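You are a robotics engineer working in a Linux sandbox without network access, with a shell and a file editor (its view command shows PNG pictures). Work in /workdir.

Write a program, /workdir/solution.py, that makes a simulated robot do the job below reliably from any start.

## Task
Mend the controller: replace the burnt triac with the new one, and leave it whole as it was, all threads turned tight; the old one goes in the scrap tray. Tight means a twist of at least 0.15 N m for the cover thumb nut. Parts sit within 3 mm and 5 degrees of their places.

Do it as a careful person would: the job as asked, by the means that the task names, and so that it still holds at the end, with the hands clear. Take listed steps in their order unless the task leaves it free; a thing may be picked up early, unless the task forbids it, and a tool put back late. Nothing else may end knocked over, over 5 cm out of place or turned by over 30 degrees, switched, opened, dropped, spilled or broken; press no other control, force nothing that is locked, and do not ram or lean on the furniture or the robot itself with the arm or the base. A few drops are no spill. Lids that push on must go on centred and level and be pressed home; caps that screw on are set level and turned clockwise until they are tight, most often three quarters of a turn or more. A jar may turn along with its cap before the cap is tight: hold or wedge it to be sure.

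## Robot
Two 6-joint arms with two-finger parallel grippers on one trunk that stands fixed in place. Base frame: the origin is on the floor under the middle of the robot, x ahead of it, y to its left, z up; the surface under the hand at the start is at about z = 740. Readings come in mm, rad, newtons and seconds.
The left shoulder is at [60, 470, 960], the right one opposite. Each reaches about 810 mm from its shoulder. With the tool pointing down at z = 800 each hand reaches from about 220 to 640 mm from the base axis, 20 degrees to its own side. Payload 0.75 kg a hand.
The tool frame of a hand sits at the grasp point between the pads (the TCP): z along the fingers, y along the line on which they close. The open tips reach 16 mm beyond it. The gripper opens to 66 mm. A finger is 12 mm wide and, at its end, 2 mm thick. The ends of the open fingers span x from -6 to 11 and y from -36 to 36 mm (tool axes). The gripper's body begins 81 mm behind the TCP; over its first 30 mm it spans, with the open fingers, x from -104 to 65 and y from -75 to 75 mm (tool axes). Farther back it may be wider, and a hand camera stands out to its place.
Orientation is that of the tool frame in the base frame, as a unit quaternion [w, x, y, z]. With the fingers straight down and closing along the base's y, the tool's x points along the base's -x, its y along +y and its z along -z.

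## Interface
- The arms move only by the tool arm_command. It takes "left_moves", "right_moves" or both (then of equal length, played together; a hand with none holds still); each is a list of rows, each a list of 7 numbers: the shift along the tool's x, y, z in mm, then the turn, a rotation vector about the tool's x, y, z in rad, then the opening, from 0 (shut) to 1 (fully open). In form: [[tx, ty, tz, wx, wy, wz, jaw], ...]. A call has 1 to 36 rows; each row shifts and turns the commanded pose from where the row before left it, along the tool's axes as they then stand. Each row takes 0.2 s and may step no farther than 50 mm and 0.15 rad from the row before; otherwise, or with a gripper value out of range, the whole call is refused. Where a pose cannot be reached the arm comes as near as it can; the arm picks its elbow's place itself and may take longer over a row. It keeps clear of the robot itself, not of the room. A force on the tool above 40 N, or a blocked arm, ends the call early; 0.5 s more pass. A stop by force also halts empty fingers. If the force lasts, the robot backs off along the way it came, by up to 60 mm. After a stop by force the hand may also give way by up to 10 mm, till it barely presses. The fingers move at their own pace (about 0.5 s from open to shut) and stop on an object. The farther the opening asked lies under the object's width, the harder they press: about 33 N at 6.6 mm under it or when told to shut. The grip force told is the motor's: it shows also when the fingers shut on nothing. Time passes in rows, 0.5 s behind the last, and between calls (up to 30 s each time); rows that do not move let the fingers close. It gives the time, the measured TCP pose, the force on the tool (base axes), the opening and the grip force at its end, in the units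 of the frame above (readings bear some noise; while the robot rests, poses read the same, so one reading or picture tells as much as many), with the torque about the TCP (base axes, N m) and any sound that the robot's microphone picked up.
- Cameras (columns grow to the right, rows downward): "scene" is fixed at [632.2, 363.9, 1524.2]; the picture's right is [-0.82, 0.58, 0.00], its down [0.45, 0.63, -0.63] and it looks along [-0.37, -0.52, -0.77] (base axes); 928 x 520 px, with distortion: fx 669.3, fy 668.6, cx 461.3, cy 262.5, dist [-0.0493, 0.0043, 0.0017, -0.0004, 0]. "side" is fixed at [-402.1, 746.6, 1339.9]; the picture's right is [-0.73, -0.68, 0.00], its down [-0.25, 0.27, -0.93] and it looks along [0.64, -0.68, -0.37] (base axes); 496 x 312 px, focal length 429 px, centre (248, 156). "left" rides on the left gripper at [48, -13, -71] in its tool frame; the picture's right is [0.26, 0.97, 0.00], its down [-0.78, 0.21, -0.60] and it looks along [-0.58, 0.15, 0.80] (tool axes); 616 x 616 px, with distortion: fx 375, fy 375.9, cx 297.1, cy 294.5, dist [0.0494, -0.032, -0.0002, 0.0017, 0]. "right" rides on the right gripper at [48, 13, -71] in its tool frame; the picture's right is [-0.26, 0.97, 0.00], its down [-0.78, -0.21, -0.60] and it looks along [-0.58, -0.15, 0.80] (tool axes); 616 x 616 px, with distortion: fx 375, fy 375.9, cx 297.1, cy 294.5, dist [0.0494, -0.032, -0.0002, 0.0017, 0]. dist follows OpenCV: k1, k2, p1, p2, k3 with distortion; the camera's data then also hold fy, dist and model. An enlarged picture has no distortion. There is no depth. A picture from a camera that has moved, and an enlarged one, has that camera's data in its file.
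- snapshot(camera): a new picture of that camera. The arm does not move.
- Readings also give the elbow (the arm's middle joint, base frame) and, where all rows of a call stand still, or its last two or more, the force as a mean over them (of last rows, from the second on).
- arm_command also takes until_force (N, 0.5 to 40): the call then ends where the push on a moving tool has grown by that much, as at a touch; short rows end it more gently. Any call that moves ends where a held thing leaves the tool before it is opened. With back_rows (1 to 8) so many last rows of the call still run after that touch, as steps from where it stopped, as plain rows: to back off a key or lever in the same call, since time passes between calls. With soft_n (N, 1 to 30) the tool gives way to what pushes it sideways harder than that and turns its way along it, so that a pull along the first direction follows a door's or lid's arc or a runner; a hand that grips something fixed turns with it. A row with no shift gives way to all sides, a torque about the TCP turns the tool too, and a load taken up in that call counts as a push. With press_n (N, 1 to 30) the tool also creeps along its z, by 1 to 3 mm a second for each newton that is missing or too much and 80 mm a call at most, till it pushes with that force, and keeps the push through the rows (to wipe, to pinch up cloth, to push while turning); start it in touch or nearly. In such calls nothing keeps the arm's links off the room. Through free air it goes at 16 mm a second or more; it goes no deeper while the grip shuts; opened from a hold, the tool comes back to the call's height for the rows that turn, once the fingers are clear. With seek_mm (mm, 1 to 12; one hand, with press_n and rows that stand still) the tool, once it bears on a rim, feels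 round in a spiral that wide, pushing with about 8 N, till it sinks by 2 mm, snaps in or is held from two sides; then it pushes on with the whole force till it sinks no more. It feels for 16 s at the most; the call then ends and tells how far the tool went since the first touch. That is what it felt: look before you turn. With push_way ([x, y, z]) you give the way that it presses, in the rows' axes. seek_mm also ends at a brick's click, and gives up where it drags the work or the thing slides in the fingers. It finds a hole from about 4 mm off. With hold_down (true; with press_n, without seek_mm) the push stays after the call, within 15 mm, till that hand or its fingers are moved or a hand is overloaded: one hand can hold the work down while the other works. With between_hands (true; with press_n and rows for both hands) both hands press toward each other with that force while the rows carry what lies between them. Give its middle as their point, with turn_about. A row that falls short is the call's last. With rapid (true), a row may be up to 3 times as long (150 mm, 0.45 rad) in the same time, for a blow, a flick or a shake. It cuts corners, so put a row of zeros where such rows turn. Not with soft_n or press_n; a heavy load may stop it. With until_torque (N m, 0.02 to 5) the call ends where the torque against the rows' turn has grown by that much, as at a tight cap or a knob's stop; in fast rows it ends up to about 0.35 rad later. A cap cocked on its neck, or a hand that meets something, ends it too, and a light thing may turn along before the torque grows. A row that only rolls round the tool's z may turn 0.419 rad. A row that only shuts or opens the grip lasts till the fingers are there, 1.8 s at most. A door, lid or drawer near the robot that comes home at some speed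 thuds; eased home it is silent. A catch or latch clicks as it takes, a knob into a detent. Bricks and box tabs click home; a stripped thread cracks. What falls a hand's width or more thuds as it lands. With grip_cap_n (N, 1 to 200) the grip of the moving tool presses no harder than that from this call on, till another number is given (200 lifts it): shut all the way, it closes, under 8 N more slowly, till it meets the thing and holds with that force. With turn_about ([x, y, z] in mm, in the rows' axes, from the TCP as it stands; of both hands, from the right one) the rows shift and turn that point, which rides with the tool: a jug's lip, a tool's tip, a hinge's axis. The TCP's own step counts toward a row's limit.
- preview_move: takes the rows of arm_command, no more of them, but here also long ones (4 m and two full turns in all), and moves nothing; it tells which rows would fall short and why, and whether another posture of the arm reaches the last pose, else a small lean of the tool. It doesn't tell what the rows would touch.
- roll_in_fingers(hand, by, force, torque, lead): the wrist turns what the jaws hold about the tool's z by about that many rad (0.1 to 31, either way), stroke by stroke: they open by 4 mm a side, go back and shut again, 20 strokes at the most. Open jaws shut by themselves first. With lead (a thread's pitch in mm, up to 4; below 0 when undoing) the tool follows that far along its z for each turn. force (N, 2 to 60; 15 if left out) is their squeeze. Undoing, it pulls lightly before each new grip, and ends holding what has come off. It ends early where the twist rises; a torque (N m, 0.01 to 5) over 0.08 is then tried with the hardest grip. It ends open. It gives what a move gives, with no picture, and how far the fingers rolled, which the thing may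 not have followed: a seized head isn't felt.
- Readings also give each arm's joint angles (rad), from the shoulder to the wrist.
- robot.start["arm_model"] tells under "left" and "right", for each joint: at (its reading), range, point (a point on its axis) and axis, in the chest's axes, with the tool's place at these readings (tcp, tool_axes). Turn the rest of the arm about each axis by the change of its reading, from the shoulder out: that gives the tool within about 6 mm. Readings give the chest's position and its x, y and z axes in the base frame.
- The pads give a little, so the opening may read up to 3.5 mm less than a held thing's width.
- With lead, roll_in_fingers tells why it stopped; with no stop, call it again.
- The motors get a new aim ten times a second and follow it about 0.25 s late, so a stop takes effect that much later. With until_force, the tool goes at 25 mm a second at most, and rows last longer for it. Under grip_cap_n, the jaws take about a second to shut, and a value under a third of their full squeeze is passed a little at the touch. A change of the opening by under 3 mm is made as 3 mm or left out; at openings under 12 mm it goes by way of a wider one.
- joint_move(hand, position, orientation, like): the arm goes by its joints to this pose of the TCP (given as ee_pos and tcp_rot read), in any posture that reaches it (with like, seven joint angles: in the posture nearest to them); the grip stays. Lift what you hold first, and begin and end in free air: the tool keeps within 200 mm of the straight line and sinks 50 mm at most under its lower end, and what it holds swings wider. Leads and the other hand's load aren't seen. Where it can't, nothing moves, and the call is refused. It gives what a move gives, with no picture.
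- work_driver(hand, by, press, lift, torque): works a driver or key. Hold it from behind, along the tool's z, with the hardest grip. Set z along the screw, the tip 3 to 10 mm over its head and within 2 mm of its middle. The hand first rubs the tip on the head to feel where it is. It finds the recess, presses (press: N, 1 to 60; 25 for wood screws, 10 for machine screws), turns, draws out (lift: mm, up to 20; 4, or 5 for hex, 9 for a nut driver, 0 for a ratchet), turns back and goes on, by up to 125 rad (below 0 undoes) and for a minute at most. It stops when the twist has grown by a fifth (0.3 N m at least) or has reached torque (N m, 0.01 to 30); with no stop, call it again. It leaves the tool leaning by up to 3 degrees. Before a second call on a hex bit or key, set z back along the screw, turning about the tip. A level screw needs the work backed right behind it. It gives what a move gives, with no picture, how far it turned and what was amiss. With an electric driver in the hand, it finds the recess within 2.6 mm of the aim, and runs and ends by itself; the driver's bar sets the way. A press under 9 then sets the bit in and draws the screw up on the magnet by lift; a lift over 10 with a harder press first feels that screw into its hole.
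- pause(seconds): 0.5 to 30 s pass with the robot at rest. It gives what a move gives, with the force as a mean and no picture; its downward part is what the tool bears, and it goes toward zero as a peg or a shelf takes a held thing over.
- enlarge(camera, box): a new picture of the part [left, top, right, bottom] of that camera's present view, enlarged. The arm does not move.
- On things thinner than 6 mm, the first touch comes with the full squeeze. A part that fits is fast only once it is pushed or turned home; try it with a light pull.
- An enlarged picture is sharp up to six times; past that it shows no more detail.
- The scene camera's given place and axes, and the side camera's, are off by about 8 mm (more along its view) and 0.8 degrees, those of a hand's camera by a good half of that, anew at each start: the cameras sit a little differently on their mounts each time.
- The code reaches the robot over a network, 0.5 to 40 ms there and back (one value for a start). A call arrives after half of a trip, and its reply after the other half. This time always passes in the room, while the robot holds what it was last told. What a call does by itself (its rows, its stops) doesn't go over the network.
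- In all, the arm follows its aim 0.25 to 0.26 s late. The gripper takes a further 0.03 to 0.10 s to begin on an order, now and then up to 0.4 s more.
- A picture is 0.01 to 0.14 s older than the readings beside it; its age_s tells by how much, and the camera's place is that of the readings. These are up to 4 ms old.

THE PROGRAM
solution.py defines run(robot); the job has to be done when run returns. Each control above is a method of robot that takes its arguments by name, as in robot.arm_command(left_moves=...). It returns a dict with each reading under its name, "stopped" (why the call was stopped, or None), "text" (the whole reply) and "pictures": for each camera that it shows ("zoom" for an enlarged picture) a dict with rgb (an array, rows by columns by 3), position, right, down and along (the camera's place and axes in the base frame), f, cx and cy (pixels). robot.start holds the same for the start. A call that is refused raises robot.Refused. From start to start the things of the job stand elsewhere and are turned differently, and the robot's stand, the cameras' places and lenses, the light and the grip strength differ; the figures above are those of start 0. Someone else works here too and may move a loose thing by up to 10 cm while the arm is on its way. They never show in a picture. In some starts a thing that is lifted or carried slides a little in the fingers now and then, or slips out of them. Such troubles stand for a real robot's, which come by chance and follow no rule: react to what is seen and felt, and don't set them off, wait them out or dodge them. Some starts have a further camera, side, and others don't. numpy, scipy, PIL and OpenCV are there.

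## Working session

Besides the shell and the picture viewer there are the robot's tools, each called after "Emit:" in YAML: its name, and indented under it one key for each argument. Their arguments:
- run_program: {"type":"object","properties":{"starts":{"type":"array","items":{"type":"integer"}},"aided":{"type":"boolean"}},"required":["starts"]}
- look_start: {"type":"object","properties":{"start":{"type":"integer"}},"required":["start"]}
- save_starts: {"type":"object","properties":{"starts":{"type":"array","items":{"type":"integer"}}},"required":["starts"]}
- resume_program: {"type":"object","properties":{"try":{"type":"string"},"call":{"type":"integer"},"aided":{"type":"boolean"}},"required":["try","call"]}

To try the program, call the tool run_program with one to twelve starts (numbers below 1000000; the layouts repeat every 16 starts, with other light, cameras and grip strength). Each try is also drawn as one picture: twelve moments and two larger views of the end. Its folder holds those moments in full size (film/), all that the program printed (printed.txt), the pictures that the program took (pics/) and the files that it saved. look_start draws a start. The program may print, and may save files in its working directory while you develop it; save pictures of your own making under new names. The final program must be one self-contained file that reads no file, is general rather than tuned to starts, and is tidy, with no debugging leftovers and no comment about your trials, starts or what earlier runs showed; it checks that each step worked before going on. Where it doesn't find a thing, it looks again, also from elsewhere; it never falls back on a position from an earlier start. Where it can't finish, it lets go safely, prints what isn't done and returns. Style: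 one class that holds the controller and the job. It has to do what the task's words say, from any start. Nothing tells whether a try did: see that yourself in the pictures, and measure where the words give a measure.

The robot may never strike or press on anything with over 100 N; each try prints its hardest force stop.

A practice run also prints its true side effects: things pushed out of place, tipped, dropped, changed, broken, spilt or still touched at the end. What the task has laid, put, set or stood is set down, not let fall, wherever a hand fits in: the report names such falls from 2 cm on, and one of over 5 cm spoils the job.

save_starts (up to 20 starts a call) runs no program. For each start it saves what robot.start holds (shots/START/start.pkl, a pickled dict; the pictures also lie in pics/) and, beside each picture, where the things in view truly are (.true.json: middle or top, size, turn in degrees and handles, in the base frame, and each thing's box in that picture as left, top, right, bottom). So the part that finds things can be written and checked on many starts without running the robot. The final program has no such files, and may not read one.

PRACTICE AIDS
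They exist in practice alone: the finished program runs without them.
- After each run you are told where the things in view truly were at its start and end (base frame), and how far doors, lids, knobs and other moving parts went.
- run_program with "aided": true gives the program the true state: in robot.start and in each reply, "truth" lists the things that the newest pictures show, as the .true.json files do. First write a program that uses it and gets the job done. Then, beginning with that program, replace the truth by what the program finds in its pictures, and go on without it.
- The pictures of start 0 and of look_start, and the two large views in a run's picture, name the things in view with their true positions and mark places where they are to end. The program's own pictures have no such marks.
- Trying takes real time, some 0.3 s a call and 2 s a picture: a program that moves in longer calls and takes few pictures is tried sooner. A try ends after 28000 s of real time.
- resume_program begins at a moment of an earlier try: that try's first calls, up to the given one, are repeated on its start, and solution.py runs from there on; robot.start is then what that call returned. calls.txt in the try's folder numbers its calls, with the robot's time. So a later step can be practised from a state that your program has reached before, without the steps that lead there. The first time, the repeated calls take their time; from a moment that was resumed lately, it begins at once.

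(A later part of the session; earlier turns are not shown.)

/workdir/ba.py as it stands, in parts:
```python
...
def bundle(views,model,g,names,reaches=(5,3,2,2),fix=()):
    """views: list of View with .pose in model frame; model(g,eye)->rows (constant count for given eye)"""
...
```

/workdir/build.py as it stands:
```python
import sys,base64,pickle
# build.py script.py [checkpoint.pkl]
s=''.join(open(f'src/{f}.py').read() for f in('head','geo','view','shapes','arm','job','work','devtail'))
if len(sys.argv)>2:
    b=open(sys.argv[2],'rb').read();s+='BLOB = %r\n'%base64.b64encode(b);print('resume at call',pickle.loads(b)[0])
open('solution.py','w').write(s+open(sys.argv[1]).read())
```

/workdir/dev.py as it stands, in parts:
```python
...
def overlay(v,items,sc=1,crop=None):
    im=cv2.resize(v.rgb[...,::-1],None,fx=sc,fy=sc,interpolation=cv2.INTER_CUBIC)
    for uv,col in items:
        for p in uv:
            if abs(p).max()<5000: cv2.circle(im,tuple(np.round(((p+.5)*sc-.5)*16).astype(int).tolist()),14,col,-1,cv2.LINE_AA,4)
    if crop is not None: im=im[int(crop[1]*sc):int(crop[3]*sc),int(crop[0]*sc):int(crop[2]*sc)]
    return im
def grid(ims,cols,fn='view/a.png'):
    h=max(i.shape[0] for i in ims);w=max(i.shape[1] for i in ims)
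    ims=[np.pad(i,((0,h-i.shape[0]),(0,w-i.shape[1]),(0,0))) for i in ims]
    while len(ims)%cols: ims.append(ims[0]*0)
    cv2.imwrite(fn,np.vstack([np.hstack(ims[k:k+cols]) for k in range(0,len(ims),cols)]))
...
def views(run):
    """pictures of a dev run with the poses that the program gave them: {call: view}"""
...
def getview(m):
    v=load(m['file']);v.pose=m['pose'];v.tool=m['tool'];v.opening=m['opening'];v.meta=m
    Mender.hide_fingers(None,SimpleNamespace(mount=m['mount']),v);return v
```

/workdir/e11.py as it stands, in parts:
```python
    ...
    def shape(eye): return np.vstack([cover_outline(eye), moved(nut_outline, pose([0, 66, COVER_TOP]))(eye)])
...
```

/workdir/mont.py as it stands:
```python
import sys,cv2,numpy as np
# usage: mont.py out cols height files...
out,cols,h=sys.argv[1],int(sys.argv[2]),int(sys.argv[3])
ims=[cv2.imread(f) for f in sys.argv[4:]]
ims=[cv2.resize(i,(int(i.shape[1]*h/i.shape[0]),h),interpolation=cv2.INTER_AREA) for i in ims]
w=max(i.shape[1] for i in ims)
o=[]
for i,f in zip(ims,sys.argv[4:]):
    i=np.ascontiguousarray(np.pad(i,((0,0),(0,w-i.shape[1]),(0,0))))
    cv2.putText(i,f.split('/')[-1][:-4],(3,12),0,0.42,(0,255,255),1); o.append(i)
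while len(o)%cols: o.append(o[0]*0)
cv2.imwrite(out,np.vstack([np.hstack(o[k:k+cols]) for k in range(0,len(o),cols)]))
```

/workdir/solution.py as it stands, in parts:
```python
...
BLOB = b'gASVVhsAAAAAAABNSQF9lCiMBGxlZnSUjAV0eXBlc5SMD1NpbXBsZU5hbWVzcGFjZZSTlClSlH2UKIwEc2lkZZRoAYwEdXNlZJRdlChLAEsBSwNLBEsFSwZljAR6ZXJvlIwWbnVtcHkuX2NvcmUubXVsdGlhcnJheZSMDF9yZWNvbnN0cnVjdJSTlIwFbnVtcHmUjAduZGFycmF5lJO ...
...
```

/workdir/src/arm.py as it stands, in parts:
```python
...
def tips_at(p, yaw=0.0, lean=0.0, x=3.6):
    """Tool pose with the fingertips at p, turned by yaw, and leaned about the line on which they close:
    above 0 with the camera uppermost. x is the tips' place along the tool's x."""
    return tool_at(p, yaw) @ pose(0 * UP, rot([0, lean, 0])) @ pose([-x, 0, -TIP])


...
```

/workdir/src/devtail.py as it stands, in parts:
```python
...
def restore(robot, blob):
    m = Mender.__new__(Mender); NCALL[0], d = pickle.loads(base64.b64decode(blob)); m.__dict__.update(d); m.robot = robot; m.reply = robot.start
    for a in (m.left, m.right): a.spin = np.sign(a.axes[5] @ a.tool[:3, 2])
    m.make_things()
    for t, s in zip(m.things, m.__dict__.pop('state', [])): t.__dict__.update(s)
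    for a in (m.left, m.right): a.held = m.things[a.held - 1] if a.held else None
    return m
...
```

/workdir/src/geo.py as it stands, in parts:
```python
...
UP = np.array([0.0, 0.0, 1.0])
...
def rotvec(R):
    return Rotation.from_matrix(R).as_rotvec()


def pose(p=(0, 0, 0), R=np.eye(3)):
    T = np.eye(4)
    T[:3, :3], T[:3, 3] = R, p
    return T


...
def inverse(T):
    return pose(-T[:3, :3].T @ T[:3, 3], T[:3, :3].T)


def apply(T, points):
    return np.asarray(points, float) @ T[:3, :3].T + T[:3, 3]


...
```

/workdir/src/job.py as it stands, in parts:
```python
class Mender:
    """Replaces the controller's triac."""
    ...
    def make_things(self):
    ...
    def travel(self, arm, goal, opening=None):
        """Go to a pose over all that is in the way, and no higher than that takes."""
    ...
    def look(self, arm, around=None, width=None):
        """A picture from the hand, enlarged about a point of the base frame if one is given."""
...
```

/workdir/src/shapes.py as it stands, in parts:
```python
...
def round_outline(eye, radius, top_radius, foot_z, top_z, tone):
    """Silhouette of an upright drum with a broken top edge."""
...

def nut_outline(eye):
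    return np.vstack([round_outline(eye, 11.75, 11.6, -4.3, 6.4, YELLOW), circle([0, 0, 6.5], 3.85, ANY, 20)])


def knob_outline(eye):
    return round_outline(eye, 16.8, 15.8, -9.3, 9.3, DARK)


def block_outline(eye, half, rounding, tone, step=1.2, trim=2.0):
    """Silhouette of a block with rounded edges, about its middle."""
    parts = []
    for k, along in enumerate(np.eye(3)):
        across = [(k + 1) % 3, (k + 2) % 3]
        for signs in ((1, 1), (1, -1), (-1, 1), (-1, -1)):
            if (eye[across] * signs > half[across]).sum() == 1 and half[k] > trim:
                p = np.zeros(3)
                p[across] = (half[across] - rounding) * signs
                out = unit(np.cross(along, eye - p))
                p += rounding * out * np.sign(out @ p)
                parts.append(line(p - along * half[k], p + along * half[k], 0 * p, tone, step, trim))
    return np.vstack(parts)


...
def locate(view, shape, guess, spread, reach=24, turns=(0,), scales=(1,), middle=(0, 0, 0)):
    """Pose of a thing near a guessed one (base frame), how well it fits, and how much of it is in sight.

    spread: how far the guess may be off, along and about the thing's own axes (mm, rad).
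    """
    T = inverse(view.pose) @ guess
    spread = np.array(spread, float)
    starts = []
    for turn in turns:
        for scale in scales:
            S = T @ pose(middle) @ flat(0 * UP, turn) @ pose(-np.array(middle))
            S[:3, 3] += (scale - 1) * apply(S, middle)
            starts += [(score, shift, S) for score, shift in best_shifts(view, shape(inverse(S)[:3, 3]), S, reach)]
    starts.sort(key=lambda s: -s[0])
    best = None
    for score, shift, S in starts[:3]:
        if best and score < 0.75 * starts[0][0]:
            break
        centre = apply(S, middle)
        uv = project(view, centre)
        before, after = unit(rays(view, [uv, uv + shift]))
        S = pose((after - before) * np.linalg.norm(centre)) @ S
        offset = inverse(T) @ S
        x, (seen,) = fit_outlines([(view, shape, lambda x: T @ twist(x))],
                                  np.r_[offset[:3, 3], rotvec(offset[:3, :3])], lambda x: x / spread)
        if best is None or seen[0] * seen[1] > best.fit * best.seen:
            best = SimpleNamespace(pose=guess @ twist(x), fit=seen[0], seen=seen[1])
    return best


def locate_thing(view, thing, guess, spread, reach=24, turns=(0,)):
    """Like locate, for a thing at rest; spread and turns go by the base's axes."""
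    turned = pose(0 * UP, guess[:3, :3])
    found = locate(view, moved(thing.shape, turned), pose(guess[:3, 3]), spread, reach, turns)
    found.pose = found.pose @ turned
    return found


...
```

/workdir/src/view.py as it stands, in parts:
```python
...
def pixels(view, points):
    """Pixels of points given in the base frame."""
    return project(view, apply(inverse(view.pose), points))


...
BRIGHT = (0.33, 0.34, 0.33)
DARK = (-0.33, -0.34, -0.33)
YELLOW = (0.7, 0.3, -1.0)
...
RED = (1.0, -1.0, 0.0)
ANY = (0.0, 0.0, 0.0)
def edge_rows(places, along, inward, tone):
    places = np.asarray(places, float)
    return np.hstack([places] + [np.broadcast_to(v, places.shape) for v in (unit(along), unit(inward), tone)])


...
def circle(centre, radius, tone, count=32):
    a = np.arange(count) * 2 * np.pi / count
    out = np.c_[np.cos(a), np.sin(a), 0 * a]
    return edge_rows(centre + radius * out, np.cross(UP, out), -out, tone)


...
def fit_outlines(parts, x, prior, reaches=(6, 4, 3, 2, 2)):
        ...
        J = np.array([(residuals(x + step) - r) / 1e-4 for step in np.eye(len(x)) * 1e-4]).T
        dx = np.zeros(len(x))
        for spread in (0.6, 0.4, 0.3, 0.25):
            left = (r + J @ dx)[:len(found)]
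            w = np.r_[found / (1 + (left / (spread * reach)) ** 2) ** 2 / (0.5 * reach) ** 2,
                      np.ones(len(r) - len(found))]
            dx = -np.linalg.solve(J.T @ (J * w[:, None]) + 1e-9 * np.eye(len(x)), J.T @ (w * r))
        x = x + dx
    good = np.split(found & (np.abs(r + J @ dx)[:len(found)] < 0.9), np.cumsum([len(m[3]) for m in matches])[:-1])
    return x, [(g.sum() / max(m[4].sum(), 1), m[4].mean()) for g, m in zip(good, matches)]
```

Emit:
resume_program:
  try: "022_start0"
  call: 329
  aided: true

```text
start 0: the program crashed; ended at 443 s after 34 calls; force stops 0; side effects: none; picture: runs/024_start0/film.png
truly, at the start (base frame, mm): cream cover middle [444.0, -97.0, 790.0], turned -90.0 degrees; triac middle [312.0, 59.0, 759.0], turned 140.0 degrees; cover thumb nut middle [444.0, -31.0, 801.0], turned -90.0 degrees; cover thumb nut middle [444.0, -163.0, 801.0], turned -90.0 degrees; black controller knob middle [444.0, -123.0, 807.0], turned -90.0 degrees; scrap tray top [412.0, 108.0, 755.0], turned -8.0 degrees; scrap tray middle [412.0, 108.0, 760.0], turned -8.0 degrees; controller housing middle [444.0, -97.0, 781.0], turned -90.0 degrees; green project board middle [399.0, -97.0, 751.0], turned -90.0 degrees; controller leaflet middle [648.0, -118.0, 873.0], turned -90.0 degrees
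truly, at the end (base frame, mm): cream cover middle [441.0, -96.0, 790.0], turned -90.0 degrees; triac middle [441.0, -67.0, 772.0], turned -90.0 degrees; cover thumb nut middle [350.0, -129.0, 757.0], turned 176.0 degrees; cover thumb nut middle [351.0, -177.0, 757.0], turned 119.0 degrees; black controller knob middle [352.0, -237.0, 760.0], turned -90.0 degrees; burnt triac middle [412.0, 112.0, 766.0], turned -91.0 degrees; scrap tray top [412.0, 108.0, 755.0], turned -8.0 degrees; green project board middle [400.0, -97.0, 751.0], turned -90.0 degrees; controller housing middle [441.0, -97.0, 781.0], turned -90.0 degrees; scrap tray middle [412.0, 108.0, 760.0], turned -8.0 degrees; controller leaflet middle [648.0, -118.0, 873.0], turned -90.0 degrees; blue t-shirt middle [603.0, 434.0, 786.0], its own corners (two of the hem, then the upper outer ends) [[561.0, 336.0, 742.0], [579.0, 368.0, 741.0], [642.0, 337.0, 770.0], [629.0, 338.0, 744.0]], the middle of its top edge [624.0, 493.0, 819.0], 12% lying open
[332] controller 0.972 0.906 [ 0.23  2.1   0.52 -0.11  0.16  0.81]
[334] sight cover 1.000 0.785 [ 3.96 -0.98  3.19  0.07 -0.12 -0.03]
[336] settled 1 [ 0.57  0.02  0.67  6.38 -7.87 -5.14]
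[337] settled 0 [-0.06 -0.35  0.33  2.18 -3.25  1.93]
[339] gripped 56.900
[342] hold cover 0.936 0.717 [-2.34 -0.09 -0.54  0.25 -0.02 -0.18]
[343] controller 0.903 0.518 [-0.14  0.46 -0.12  0.15  0.15 -0.44]
[349] settled 3 [ 0.11 -0.12 -0.44  4.98 -3.44  1.8 ]
[349] CHECKPOINT hover t 428.600
[350] down 21 [-0.27  0.41 21.07 -0.05  0.03 -0.11] [0.2 1.4 0.5] 56.900
[351] down 13 [ 0.45  0.28 18.08  0.04 -0.05  0.51] [-1.8 -2.1  5.6] 56.900
[352] down 6 [ 0.92  0.07  6.52  0.23 -0.1   0.25] [-0.2  0.9  1.1] 56.900
[353] down 0 [ 0.88 -0.18  1.91  0.15 -0.01  0.14] [-0.6 -0.6  4.8] 56.900
[354] push [ 1.01 -0.17  1.91  0.23 -0.1   0.14] [-2.6 -2.   7.9] 56.900
[355] hold cover 1.000 0.717 [ 0.03  0.01 -0.03 -0.01  0.18  0.02]
[359] controller 1.000 0.785 [ 0.2  -0.01  2.1  -0.08 -0.17  0.08]
[359]    T cream cover [441.0, -96.0, 790.0] -90.000 0
[359]    T cover thumb nut [350.0, -129.0, 757.0] 176.000 0
[359]    T cover thumb nut [351.0, -177.0, 757.0] 119.000 0
[359]    T controller housing [441.0, -97.0, 781.0] -90.000 0
[359] CHECKPOINT covered t 437.800
[361] sight right nut 0.460 1.000 [ 8.22  1.39  0.14 -0.14  0.02  0.  ]
[363]   spot right nut [ 358.3  -180.26] 23.539 23.704 0.779 1.000
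[363] found right nut [ 357.29 -179.89  758.22] [-0.   -0.   74.65]
Traceback (most recent call last):
  File "solution.py", line 1379, in run
    m.take(a, nut, tips_at([0,0,-2.5], 0, 0, 0))
    ~~~~~~^^^^^^^^^^^^^^^^^^^^^^^^^^^^^^^^^^^^^^
  File "solution.py", line 1179, in take
    self.approach(arm, thing, grasp, min(width + 14, FULL_OPENING))
    ~~~~~~~~~~~~~^^^^^^^^^^^^^^^^^^^^^^^^^^^^^^^^^^^^^^^^^^^^^^^^^^
  File "solution.py", line 1155, in approach
    raise RuntimeError('the %s was not where it had been' % thing.name)
RuntimeError: the right nut was not where it had been
```

```bash
cd /workdir && cat > e17.py <<'E'
def run(robot):
    m = restore(robot, BLOB)
    a, b = m.right, m.left
    for c in ([357.3, -179.9, m.level + 6.5], [358, -240, m.level + 9]):
        for h, yaw, lean in ((45, 0, 0), (25, -0.8, 0), (30, 0.5, 0.5), (45, -1.57, -0.3), (50, 0, -0.55), (25, 1.57, 0)):
            m.travel(a, tips_at(c, yaw, lean) @ pose([0, 0, -h]), 66); m.look(a); m.look(a, c, 60)
E
python3 build.py e17.py runs/024_start0/ck_covered.pkl
```

```text
resume at call 359
```

Emit:
resume_program:
  try: "024_start0"
  call: 359

```text
start 0: the program ran to its end; ended at 476 s after 36 calls; force stops 0; side effects: none; picture: runs/025_start0/film.png
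truly, at the start (base frame, mm): cream cover middle [444.0, -97.0, 790.0], turned -90.0 degrees; triac middle [312.0, 59.0, 759.0], turned 140.0 degrees; cover thumb nut middle [444.0, -31.0, 801.0], turned -90.0 degrees; cover thumb nut middle [444.0, -163.0, 801.0], turned -90.0 degrees; black controller knob middle [444.0, -123.0, 807.0], turned -90.0 degrees; scrap tray top [412.0, 108.0, 755.0], turned -8.0 degrees; scrap tray middle [412.0, 108.0, 760.0], turned -8.0 degrees; controller housing middle [444.0, -97.0, 781.0], turned -90.0 degrees; green project board middle [399.0, -97.0, 751.0], turned -90.0 degrees; controller leaflet middle [648.0, -118.0, 873.0], turned -90.0 degrees
truly, at the end (base frame, mm): cream cover middle [441.0, -96.0, 790.0], turned -90.0 degrees; triac middle [441.0, -67.0, 772.0], turned -90.0 degrees; cover thumb nut middle [350.0, -129.0, 757.0], turned 176.0 degrees; cover thumb nut middle [351.0, -177.0, 757.0], turned 119.0 degrees; black controller knob middle [352.0, -237.0, 760.0], turned -90.0 degrees; burnt triac middle [412.0, 112.0, 766.0], turned -91.0 degrees; scrap tray top [412.0, 108.0, 755.0], turned -8.0 degrees; green project board middle [400.0, -97.0, 751.0], turned -90.0 degrees; controller housing middle [441.0, -97.0, 781.0], turned -90.0 degrees; scrap tray middle [412.0, 108.0, 760.0], turned -8.0 degrees; controller leaflet middle [648.0, -118.0, 873.0], turned -90.0 degrees; blue t-shirt middle [603.0, 434.0, 786.0], its own corners (two of the hem, then the upper outer ends) [[561.0, 336.0, 742.0], [579.0, 368.0, 741.0], [642.0, 337.0, 770.0], [629.0, 338.0, 744.0]], the middle of its top edge [624.0, 493.0, 819.0], 12% lying open
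```

```bash
cd /workdir && python3 mont.py view/a.png 6 320 runs/025_start0/pics/*_zoom.png
```

```text
(no output)
```

View /workdir/view/a.png

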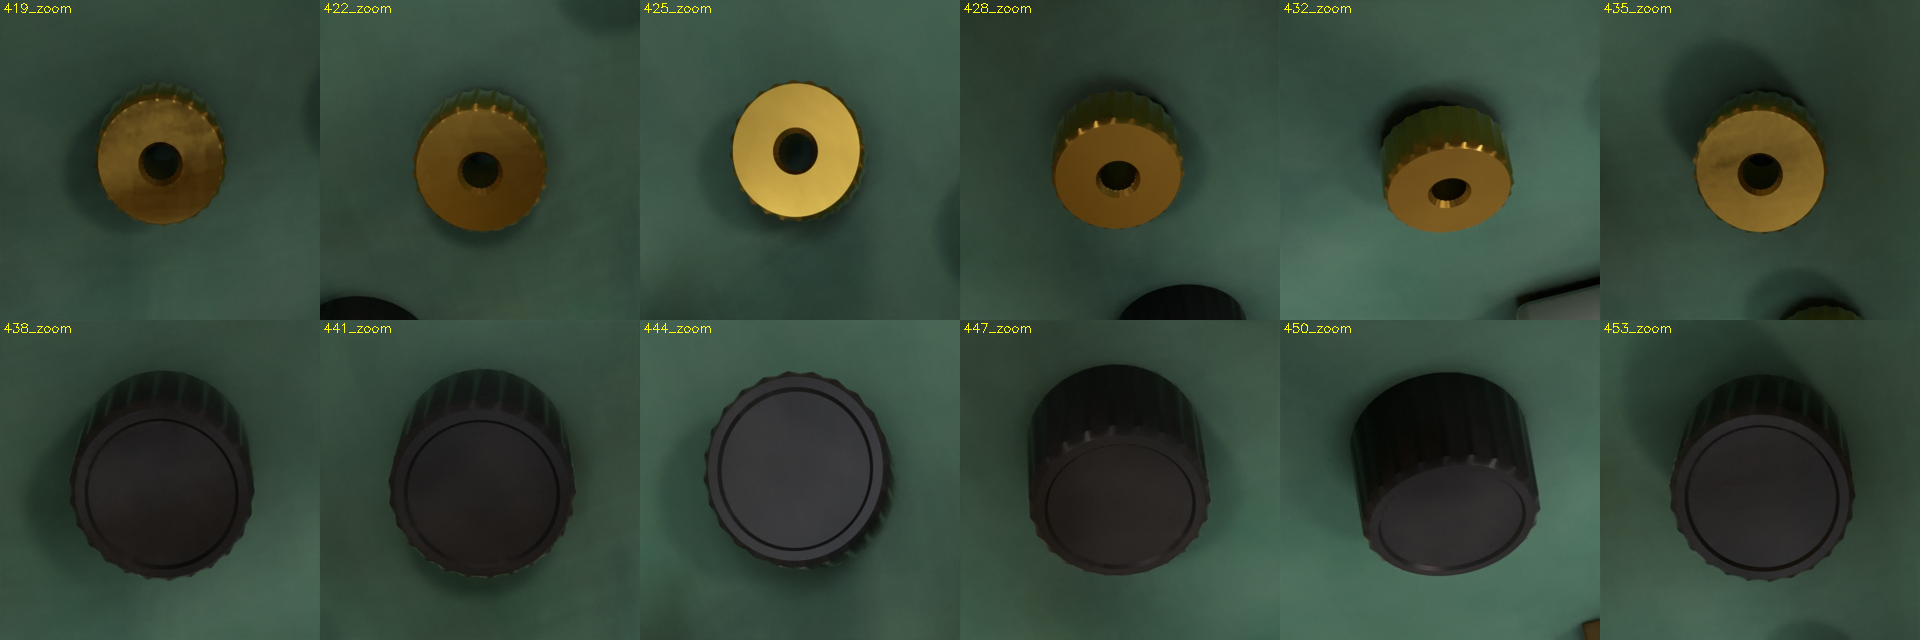

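```bash
cd /workdir && cat > a21.py <<'E'
from ba import *
M=views('runs/025_start0');ks=[k for k in M if 'zoom' in M[k]['file']];vs=[getview(M[k]) for k in ks];lev=M[ks[0]]['level']
def arc(z,r,a0,a1,tone,n):
    a=np.linspace(a0,a1,n);o=np.c_[np.cos(a),np.sin(a),0*a];return edge_rows(z*UP+r*o,np.cross(UP,o),-o,tone)
def nut(g,eye):
    rt,rc,rf,zf=g;t=np.arctan2(eye[1],eye[0]);w=1.1 if np.hypot(*eye[:2])>35 else .001
    return np.vstack([circle([0,0,6.5],rt,RED,90),circle([0,0,6.5],rc,DARK,40),arc(zf if w>1 else 99,rf,t-1.1,t+1.1,YELLOW,40)])
def knob(g,eye):
    ri,ro,rs,zs,rf,zf=g;t=np.arctan2(eye[1],eye[0]);w=np.hypot(*eye[:2])>35
    return np.vstack([circle([0,0,9.3],ri,BRIGHT,60),circle([0,0,9.3],ro,DARK,60),arc(zs,rs,t+1.7,t+4.6,RED,72),arc(zf if w else 99,rf,t-1.1,t+1.1,RED,72)])
ims=[]
for V,c,model,g,names,fix in ((vs[:6],[357.3,-179.9,lev+6.5],nut,[11.3,3.9,11.7,-4.2],'rt rc rf zf',('rt',)),(vs[6:],[358,-240,lev+9.3],knob,[13.4,14.1,16.6,8,16.6,-9.3],'ri ro rs zs rf zf',('rs',))):
    for v in V:
        f=locate(v,lambda e:model(g,e),pose(c),[5,5,5,.01,.01,.001],90);v.old=v.pose;v.pose=inverse(f.pose)@v.pose
    g=bundle(V,model,g,names.split(),(8,5,4,3,2,2),fix=fix)
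    P=[];D=[]
    for v in V:
        f=locate(v,lambda e:model(g,e),v.old@inverse(v.pose),[5,5,5,.1,.1,.001],10);T=f.pose;print(round(f.fit,2),T[:3,3],np.degrees(T[:2,2]));P.append(T[:3,3]);D.append(T[:3,3]-v.old[:3,3]);v.pose=inverse(T)@v.old
        ims.append(overlay(v,[(pixels(v,model(g,v.pose[:3,3])[:,:3]),(0,0,255))],.75,(100,100,516,516)))
    P=np.array(P);D=np.array(D);print('scale change',np.linalg.lstsq((D-D.mean(0)).reshape(-1,1),-(P-P.mean(0)).ravel(),rcond=None)[0]*100,'%')
    v=V[2];a=np.linspace(0,6.283,1500);r=np.arange(0,19,.05)[60:];R,A=np.meshgrid(r,a,indexing='ij');uv=pixels(v,np.stack([R*np.cos(A),R*np.sin(A),0*R+(5.8 if model is nut else 8.3)],-1)).astype(np.float32)
    im=cv2.remap(v.rgb,uv[...,0],uv[...,1],cv2.INTER_LINEAR)[...,::-1].copy()
    for q in (11,12,16,17):im[int((q-3)*20),::4]=(0,0,255)
    cv2.imwrite('view/b%d.png'%len(ims),im)
grid(ims,6);a=cv2.imread('view/a.png');cv2.imwrite('view/a.png',np.vstack([a]+[np.pad(cv2.imread('view/b%d.png'%k)[s],((0,0),(0,a.shape[1]-1500),(0,0))) for k,s in ((6,slice(130,210)),(12,slice(190,310)))]))
E
python3 a21.py
```

```text
median 0.1384339928624411
rt 11.30, rc 4.02, rf 11.35, zf -4.62
0.0 [ 356.48 -179.58  757.75] [ 0.54 -0.56]
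0.0 [ 357.35 -179.84  760.64] [-0.26 -0.43]
0.0 [ 356.93 -178.1   765.55] [-0.48 -3.22]
0.0 [ 356.84 -180.16  760.27] [-0.06 -0.05]
0.0 [ 357.07 -179.42  761.22] [-0.42  0.45]
0.0 [ 356.44 -179.66  760.1 ] [ 0.63 -0.17]
scale change [-0.55] %
median 0.6256090998637447
ri 13.24, ro 13.87, rs 16.60, zs 7.84, rf 16.34, zf -14.30
0.0 [ 359.01 -239.88  760.16] [-0.32 -0.1 ]
0.0 [ 358.67 -240.98  760.13] [-0.84  1.86]
0.0 [ 356.9  -240.03  759.91] [1.1  0.26]
0.0 [ 356.68 -242.77  760.2 ] [0.21 1.78]
0.0 [ 357.05 -238.78  765.57] [-0.6  -0.56]
0.0 [ 357.46 -238.13  759.84] [ 0.3  -1.23]
scale change [-2.49] %
```

View /workdir/view/a.png

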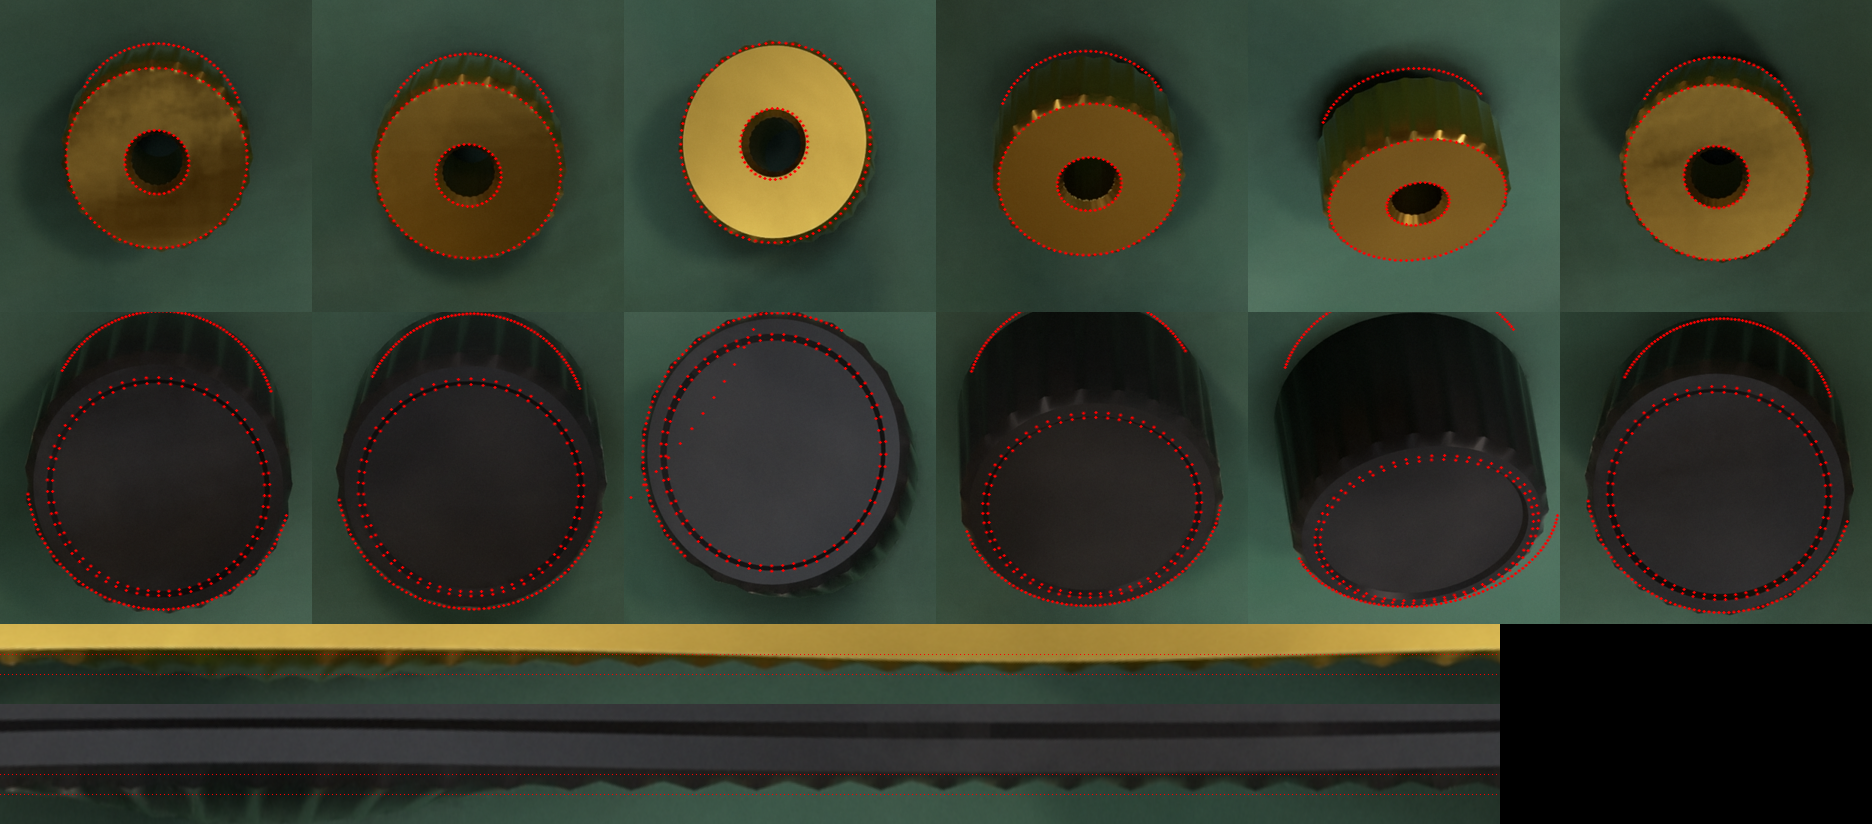

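```bash
cd /workdir && python3 - <<'E'
s=open('src/shapes.py').read()
old=s[s.index('def nut_outline'):s.index('def block_outline')]
s=s.replace(old,'''def nut_outline(eye):
    top = circle(6.5 * UP, 11.3, YELLOW, 56)
    top[top[:, :2] @ eye[:2] > 0, 9:] = ANY
    return np.vstack([top, circle(6.5 * UP, 4.02, DARK, 28)])


def knob_outline(eye):
    return np.vstack([round_outline(eye, 16.55, 16.55, -9.3, 7.9, DARK), circle(9.3 * UP, 13.85, DARK, 24)])


''')
open('src/shapes.py','w').write(s)
v=open('src/view.py').read()
v=v.replace('''    good = np.split(found & (np.abs(r + J @ dx)[:len(found)] < 0.9), np.cumsum([len(m[3]) for m in matches])[:-1])
''','''    good = np.split(found & (np.abs(r + J @ dx)[:len(found)] < 0.45 * reaches[-1]),
                    np.cumsum([len(m[3]) for m in matches])[:-1])
''')
open('src/view.py','w').write(v)
s=open('src/shapes.py').read()
s=s.replace('''                                  np.r_[offset[:3, 3], rotvec(offset[:3, :3])], lambda x: x / spread)''','''                                  np.r_[offset[:3, 3], rotvec(offset[:3, :3])], lambda x: x / spread, reaches)''')
s=s.replace('''    starts = []
    for turn in turns:''','''    per_mm = view.f[0] / np.linalg.norm(apply(T, middle))
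    reaches = np.round(np.maximum([6, 4, 3, 2, 2], per_mm * np.array([1.3, 0.9, 0.6, 0.5, 0.5])))
    starts = []
    for turn in turns:''')
open('src/shapes.py','w').write(s)
E
cat > a22.py <<'E'
from dev import *
M=views('runs/025_start0');ks=[k for k in M if 'zoom' in M[k]['file']];lev=M[ks[0]]['level'];ims=[]
m=Mender.__new__(Mender);m.make_things()
for i,k in enumerate(ks):
    t,c=(m.nuts[0],[357.3,-179.9,lev+6.5]) if i<6 else (m.knob,[358,-240,lev+9.3])
    for kk in (k-1,k):
        v=getview(M[kk]);f=locate_thing(v,t,pose(c),[8,8,1.5,.01,.01,.001],100 if kk==k else 30);print(round(f.fit,2),f.pose[:3,3]-c,np.degrees(f.pose[:2,2]),end='   ')
    print()
    ims.append(overlay(v,[(pixels(v,apply(f.pose,t.shape(apply(inverse(f.pose),v.pose[:3,3]))[:,:3])),(0,0,255))],.65,(70,70,546,546)))
grid(ims,6)
E
python3 a22.py
```

```text
0.93 [-1.4   0.49 -1.72] [ 0.1  -0.07]   0.88 [-0.79  0.27 -1.98] [ 0.11 -0.03]   
0.82 [0.17 0.12 1.22] [-0.08  0.02]   0.89 [ 0.06 -0.06  0.67] [-0.07  0.02]   
0.96 [-0.97  0.61  1.  ] [0.04 0.01]   0.68 [-0.93  0.42  0.83] [ 0.01 -0.  ]   
0.9 [-0.3   0.11  0.98] [0.03 0.03]   0.9 [-0.47 -0.27  0.48] [-0.04 -0.01]   
0.9 [-0.03  0.39  1.28] [-0.1  -0.06]   0.93 [-0.29  0.51  1.47] [-0.36  0.25]   
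0.95 [-0.62  0.24  0.49] [ 0.06 -0.04]   0.77 [-0.81  0.21  0.33] [0.04 0.01]   
0.84 [0.07 0.43 0.28] [ 0.41 -0.19]   0.64 [-0.33  0.69  0.45] [0.22 0.03]   
0.68 [ 0.1   0.52 -0.3 ] [ 0.22 -0.06]   0.6 [-0.02  0.68  0.01] [ 0.15 -0.06]   
0.83 [-0.96  0.13 -1.73] [ 0.19 -0.1 ]   0.86 [-0.93  0.16 -1.98] [ 0.05 -0.3 ]   
0.72 [-0.72  0.06  0.78] [ 0.11 -0.02]   0.6 [-0.64  0.26  1.01] [0.06 0.01]   
0.62 [0.29 0.64 1.07] [ 0. -0.]   0.65 [0.12 0.35 1.  ] [ 0.14 -0.19]   
0.64 [-1.05  0.3   0.05] [0.03 0.14]   0.61 [-1.17  0.26  0.24] [-0.16  0.23]   
```

View /workdir/view/a.png

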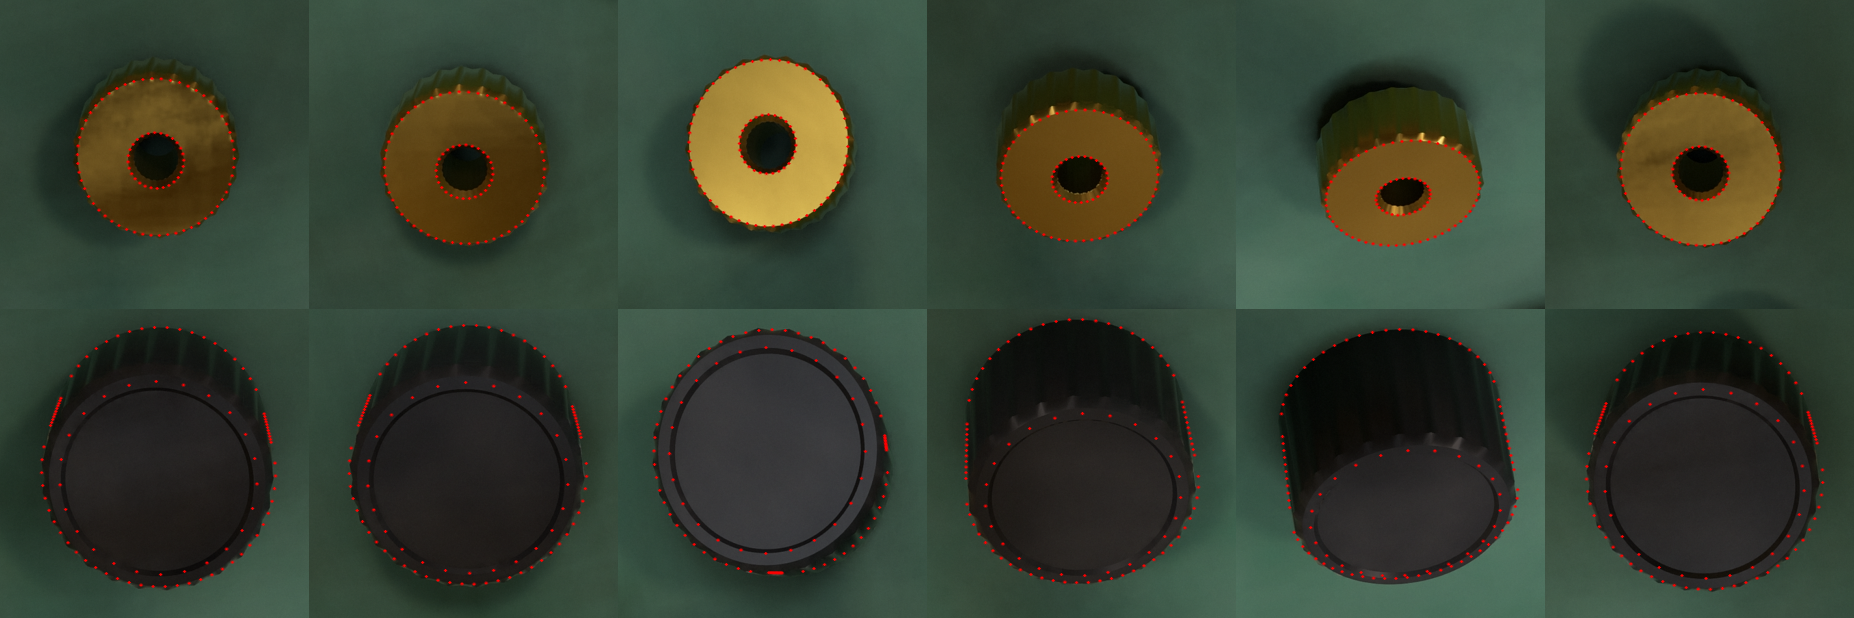

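```bash
cd /workdir && cat > a23.py <<'E'
from ba import *
M=views('runs/025_start0');ks=[k for k in M if 'zoom' in M[k]['file']][6:];lev=M[ks[0]]['level'];ims=[]
def arc(z,r,a0,a1,tone,n):
    a=np.linspace(a0,a1,n);o=np.c_[np.cos(a),np.sin(a),0*a];return edge_rows(z*UP+r*o,np.cross(UP,o),-o,tone)
def knob(g,eye):
    ri,ro,rs,zs,rf,zf,rt=g;t=np.arctan2(eye[1],eye[0]);w=np.hypot(*eye[:2])>35
    P=[circle([0,0,9.3],ri,BRIGHT,60),circle([0,0,9.3],ro,DARK,60),arc(zs,rs,t+1.5,t+4.8,DARK,72) if np.hypot(*eye[:2])<eye[2] else arc(9.3,rt,t+2.5,t+3.8,DARK,30),arc(9.3,rt,t-1,t+1,BRIGHT,30)]
    if w:P.append(arc(zf,rf,t-1.2,t+1.2,DARK,72))
    return np.vstack(P)
V=[getview(M[k]) for k in ks];g=[13.2,13.8,16.6,7.6,16.3,-10,15.3];c=[358,-240,lev+9.3]
for v in V:
    f=locate(v,lambda e:knob(g,e),pose(c),[5,5,2,.005,.005,.001],90);v.old=v.pose;v.pose=inverse(f.pose)@v.pose
g=bundle(V,knob,g,'ri ro rs zs rf zf rt'.split(),(4,3,3,2,2,2),fix=('rs',))
for v in V:
    T=v.old@inverse(v.pose);print(T[:3,3]-c,np.degrees(T[:2,2]))
    ims.append(overlay(v,[(pixels(v,knob(g,v.pose[:3,3])[::2,:3]),(0,0,255))],.65,(70,70,546,546)))
grid(ims,6)
E
python3 a23.py
```

```text
median 0.5612804312248693
ri 13.27, ro 13.84, rs 16.60, zs 7.72, rf 16.57, zf -10.22, rt 15.48
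[ 1.16  0.01 -2.7 ] [-0.39  0.28]
[ 0.6 -0.8 -2.6] [-0.21  0.16]
[-1.05 -0.05 -2.49] [0.78 0.46]
[-0.63 -0.73  0.2 ] [-0.03  0.2 ]
[1.25 0.2  0.66] [0.29 0.62]
[-0.49  1.8  -2.5 ] [ 0.15 -0.48]
```

View /workdir/view/a.png

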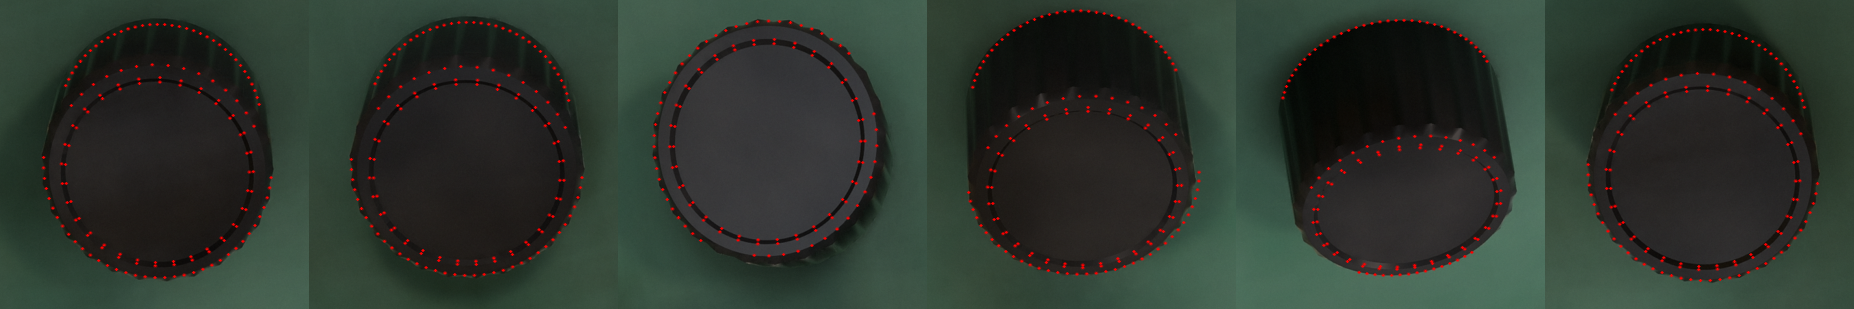

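```bash
cd /workdir && sed -i 's/g=\[13.2,13.8,16.6,7.6,16.3,-10,15.3\]/g=[13.0,13.56,16.27,7.8,17.0,-9.3,15.17]/; s/(4,3,3,2,2,2),fix=(.rs.,)/(6,4,3,3,2,2,2),fix=("rf",)/' a23.py && python3 a23.py
```

```text
median 0.3011993169778806
ri 12.99, ro 13.56, rs 16.21, zs 7.91, rf 17.00, zf -9.64, rt 15.19
[ 0.22  0.4  -0.04] [ 0.03 -0.2 ]
[ 0.18  0.06 -0.45] [-0.06 -0.18]
[-0.84  0.42 -0.09] [0.89 0.28]
[-0.93 -0.77  0.2 ] [-0.19  0.19]
[1.07 0.17 0.88] [-0.56  0.49]
[-0.8   0.8  -0.19] [0.19 0.05]
```

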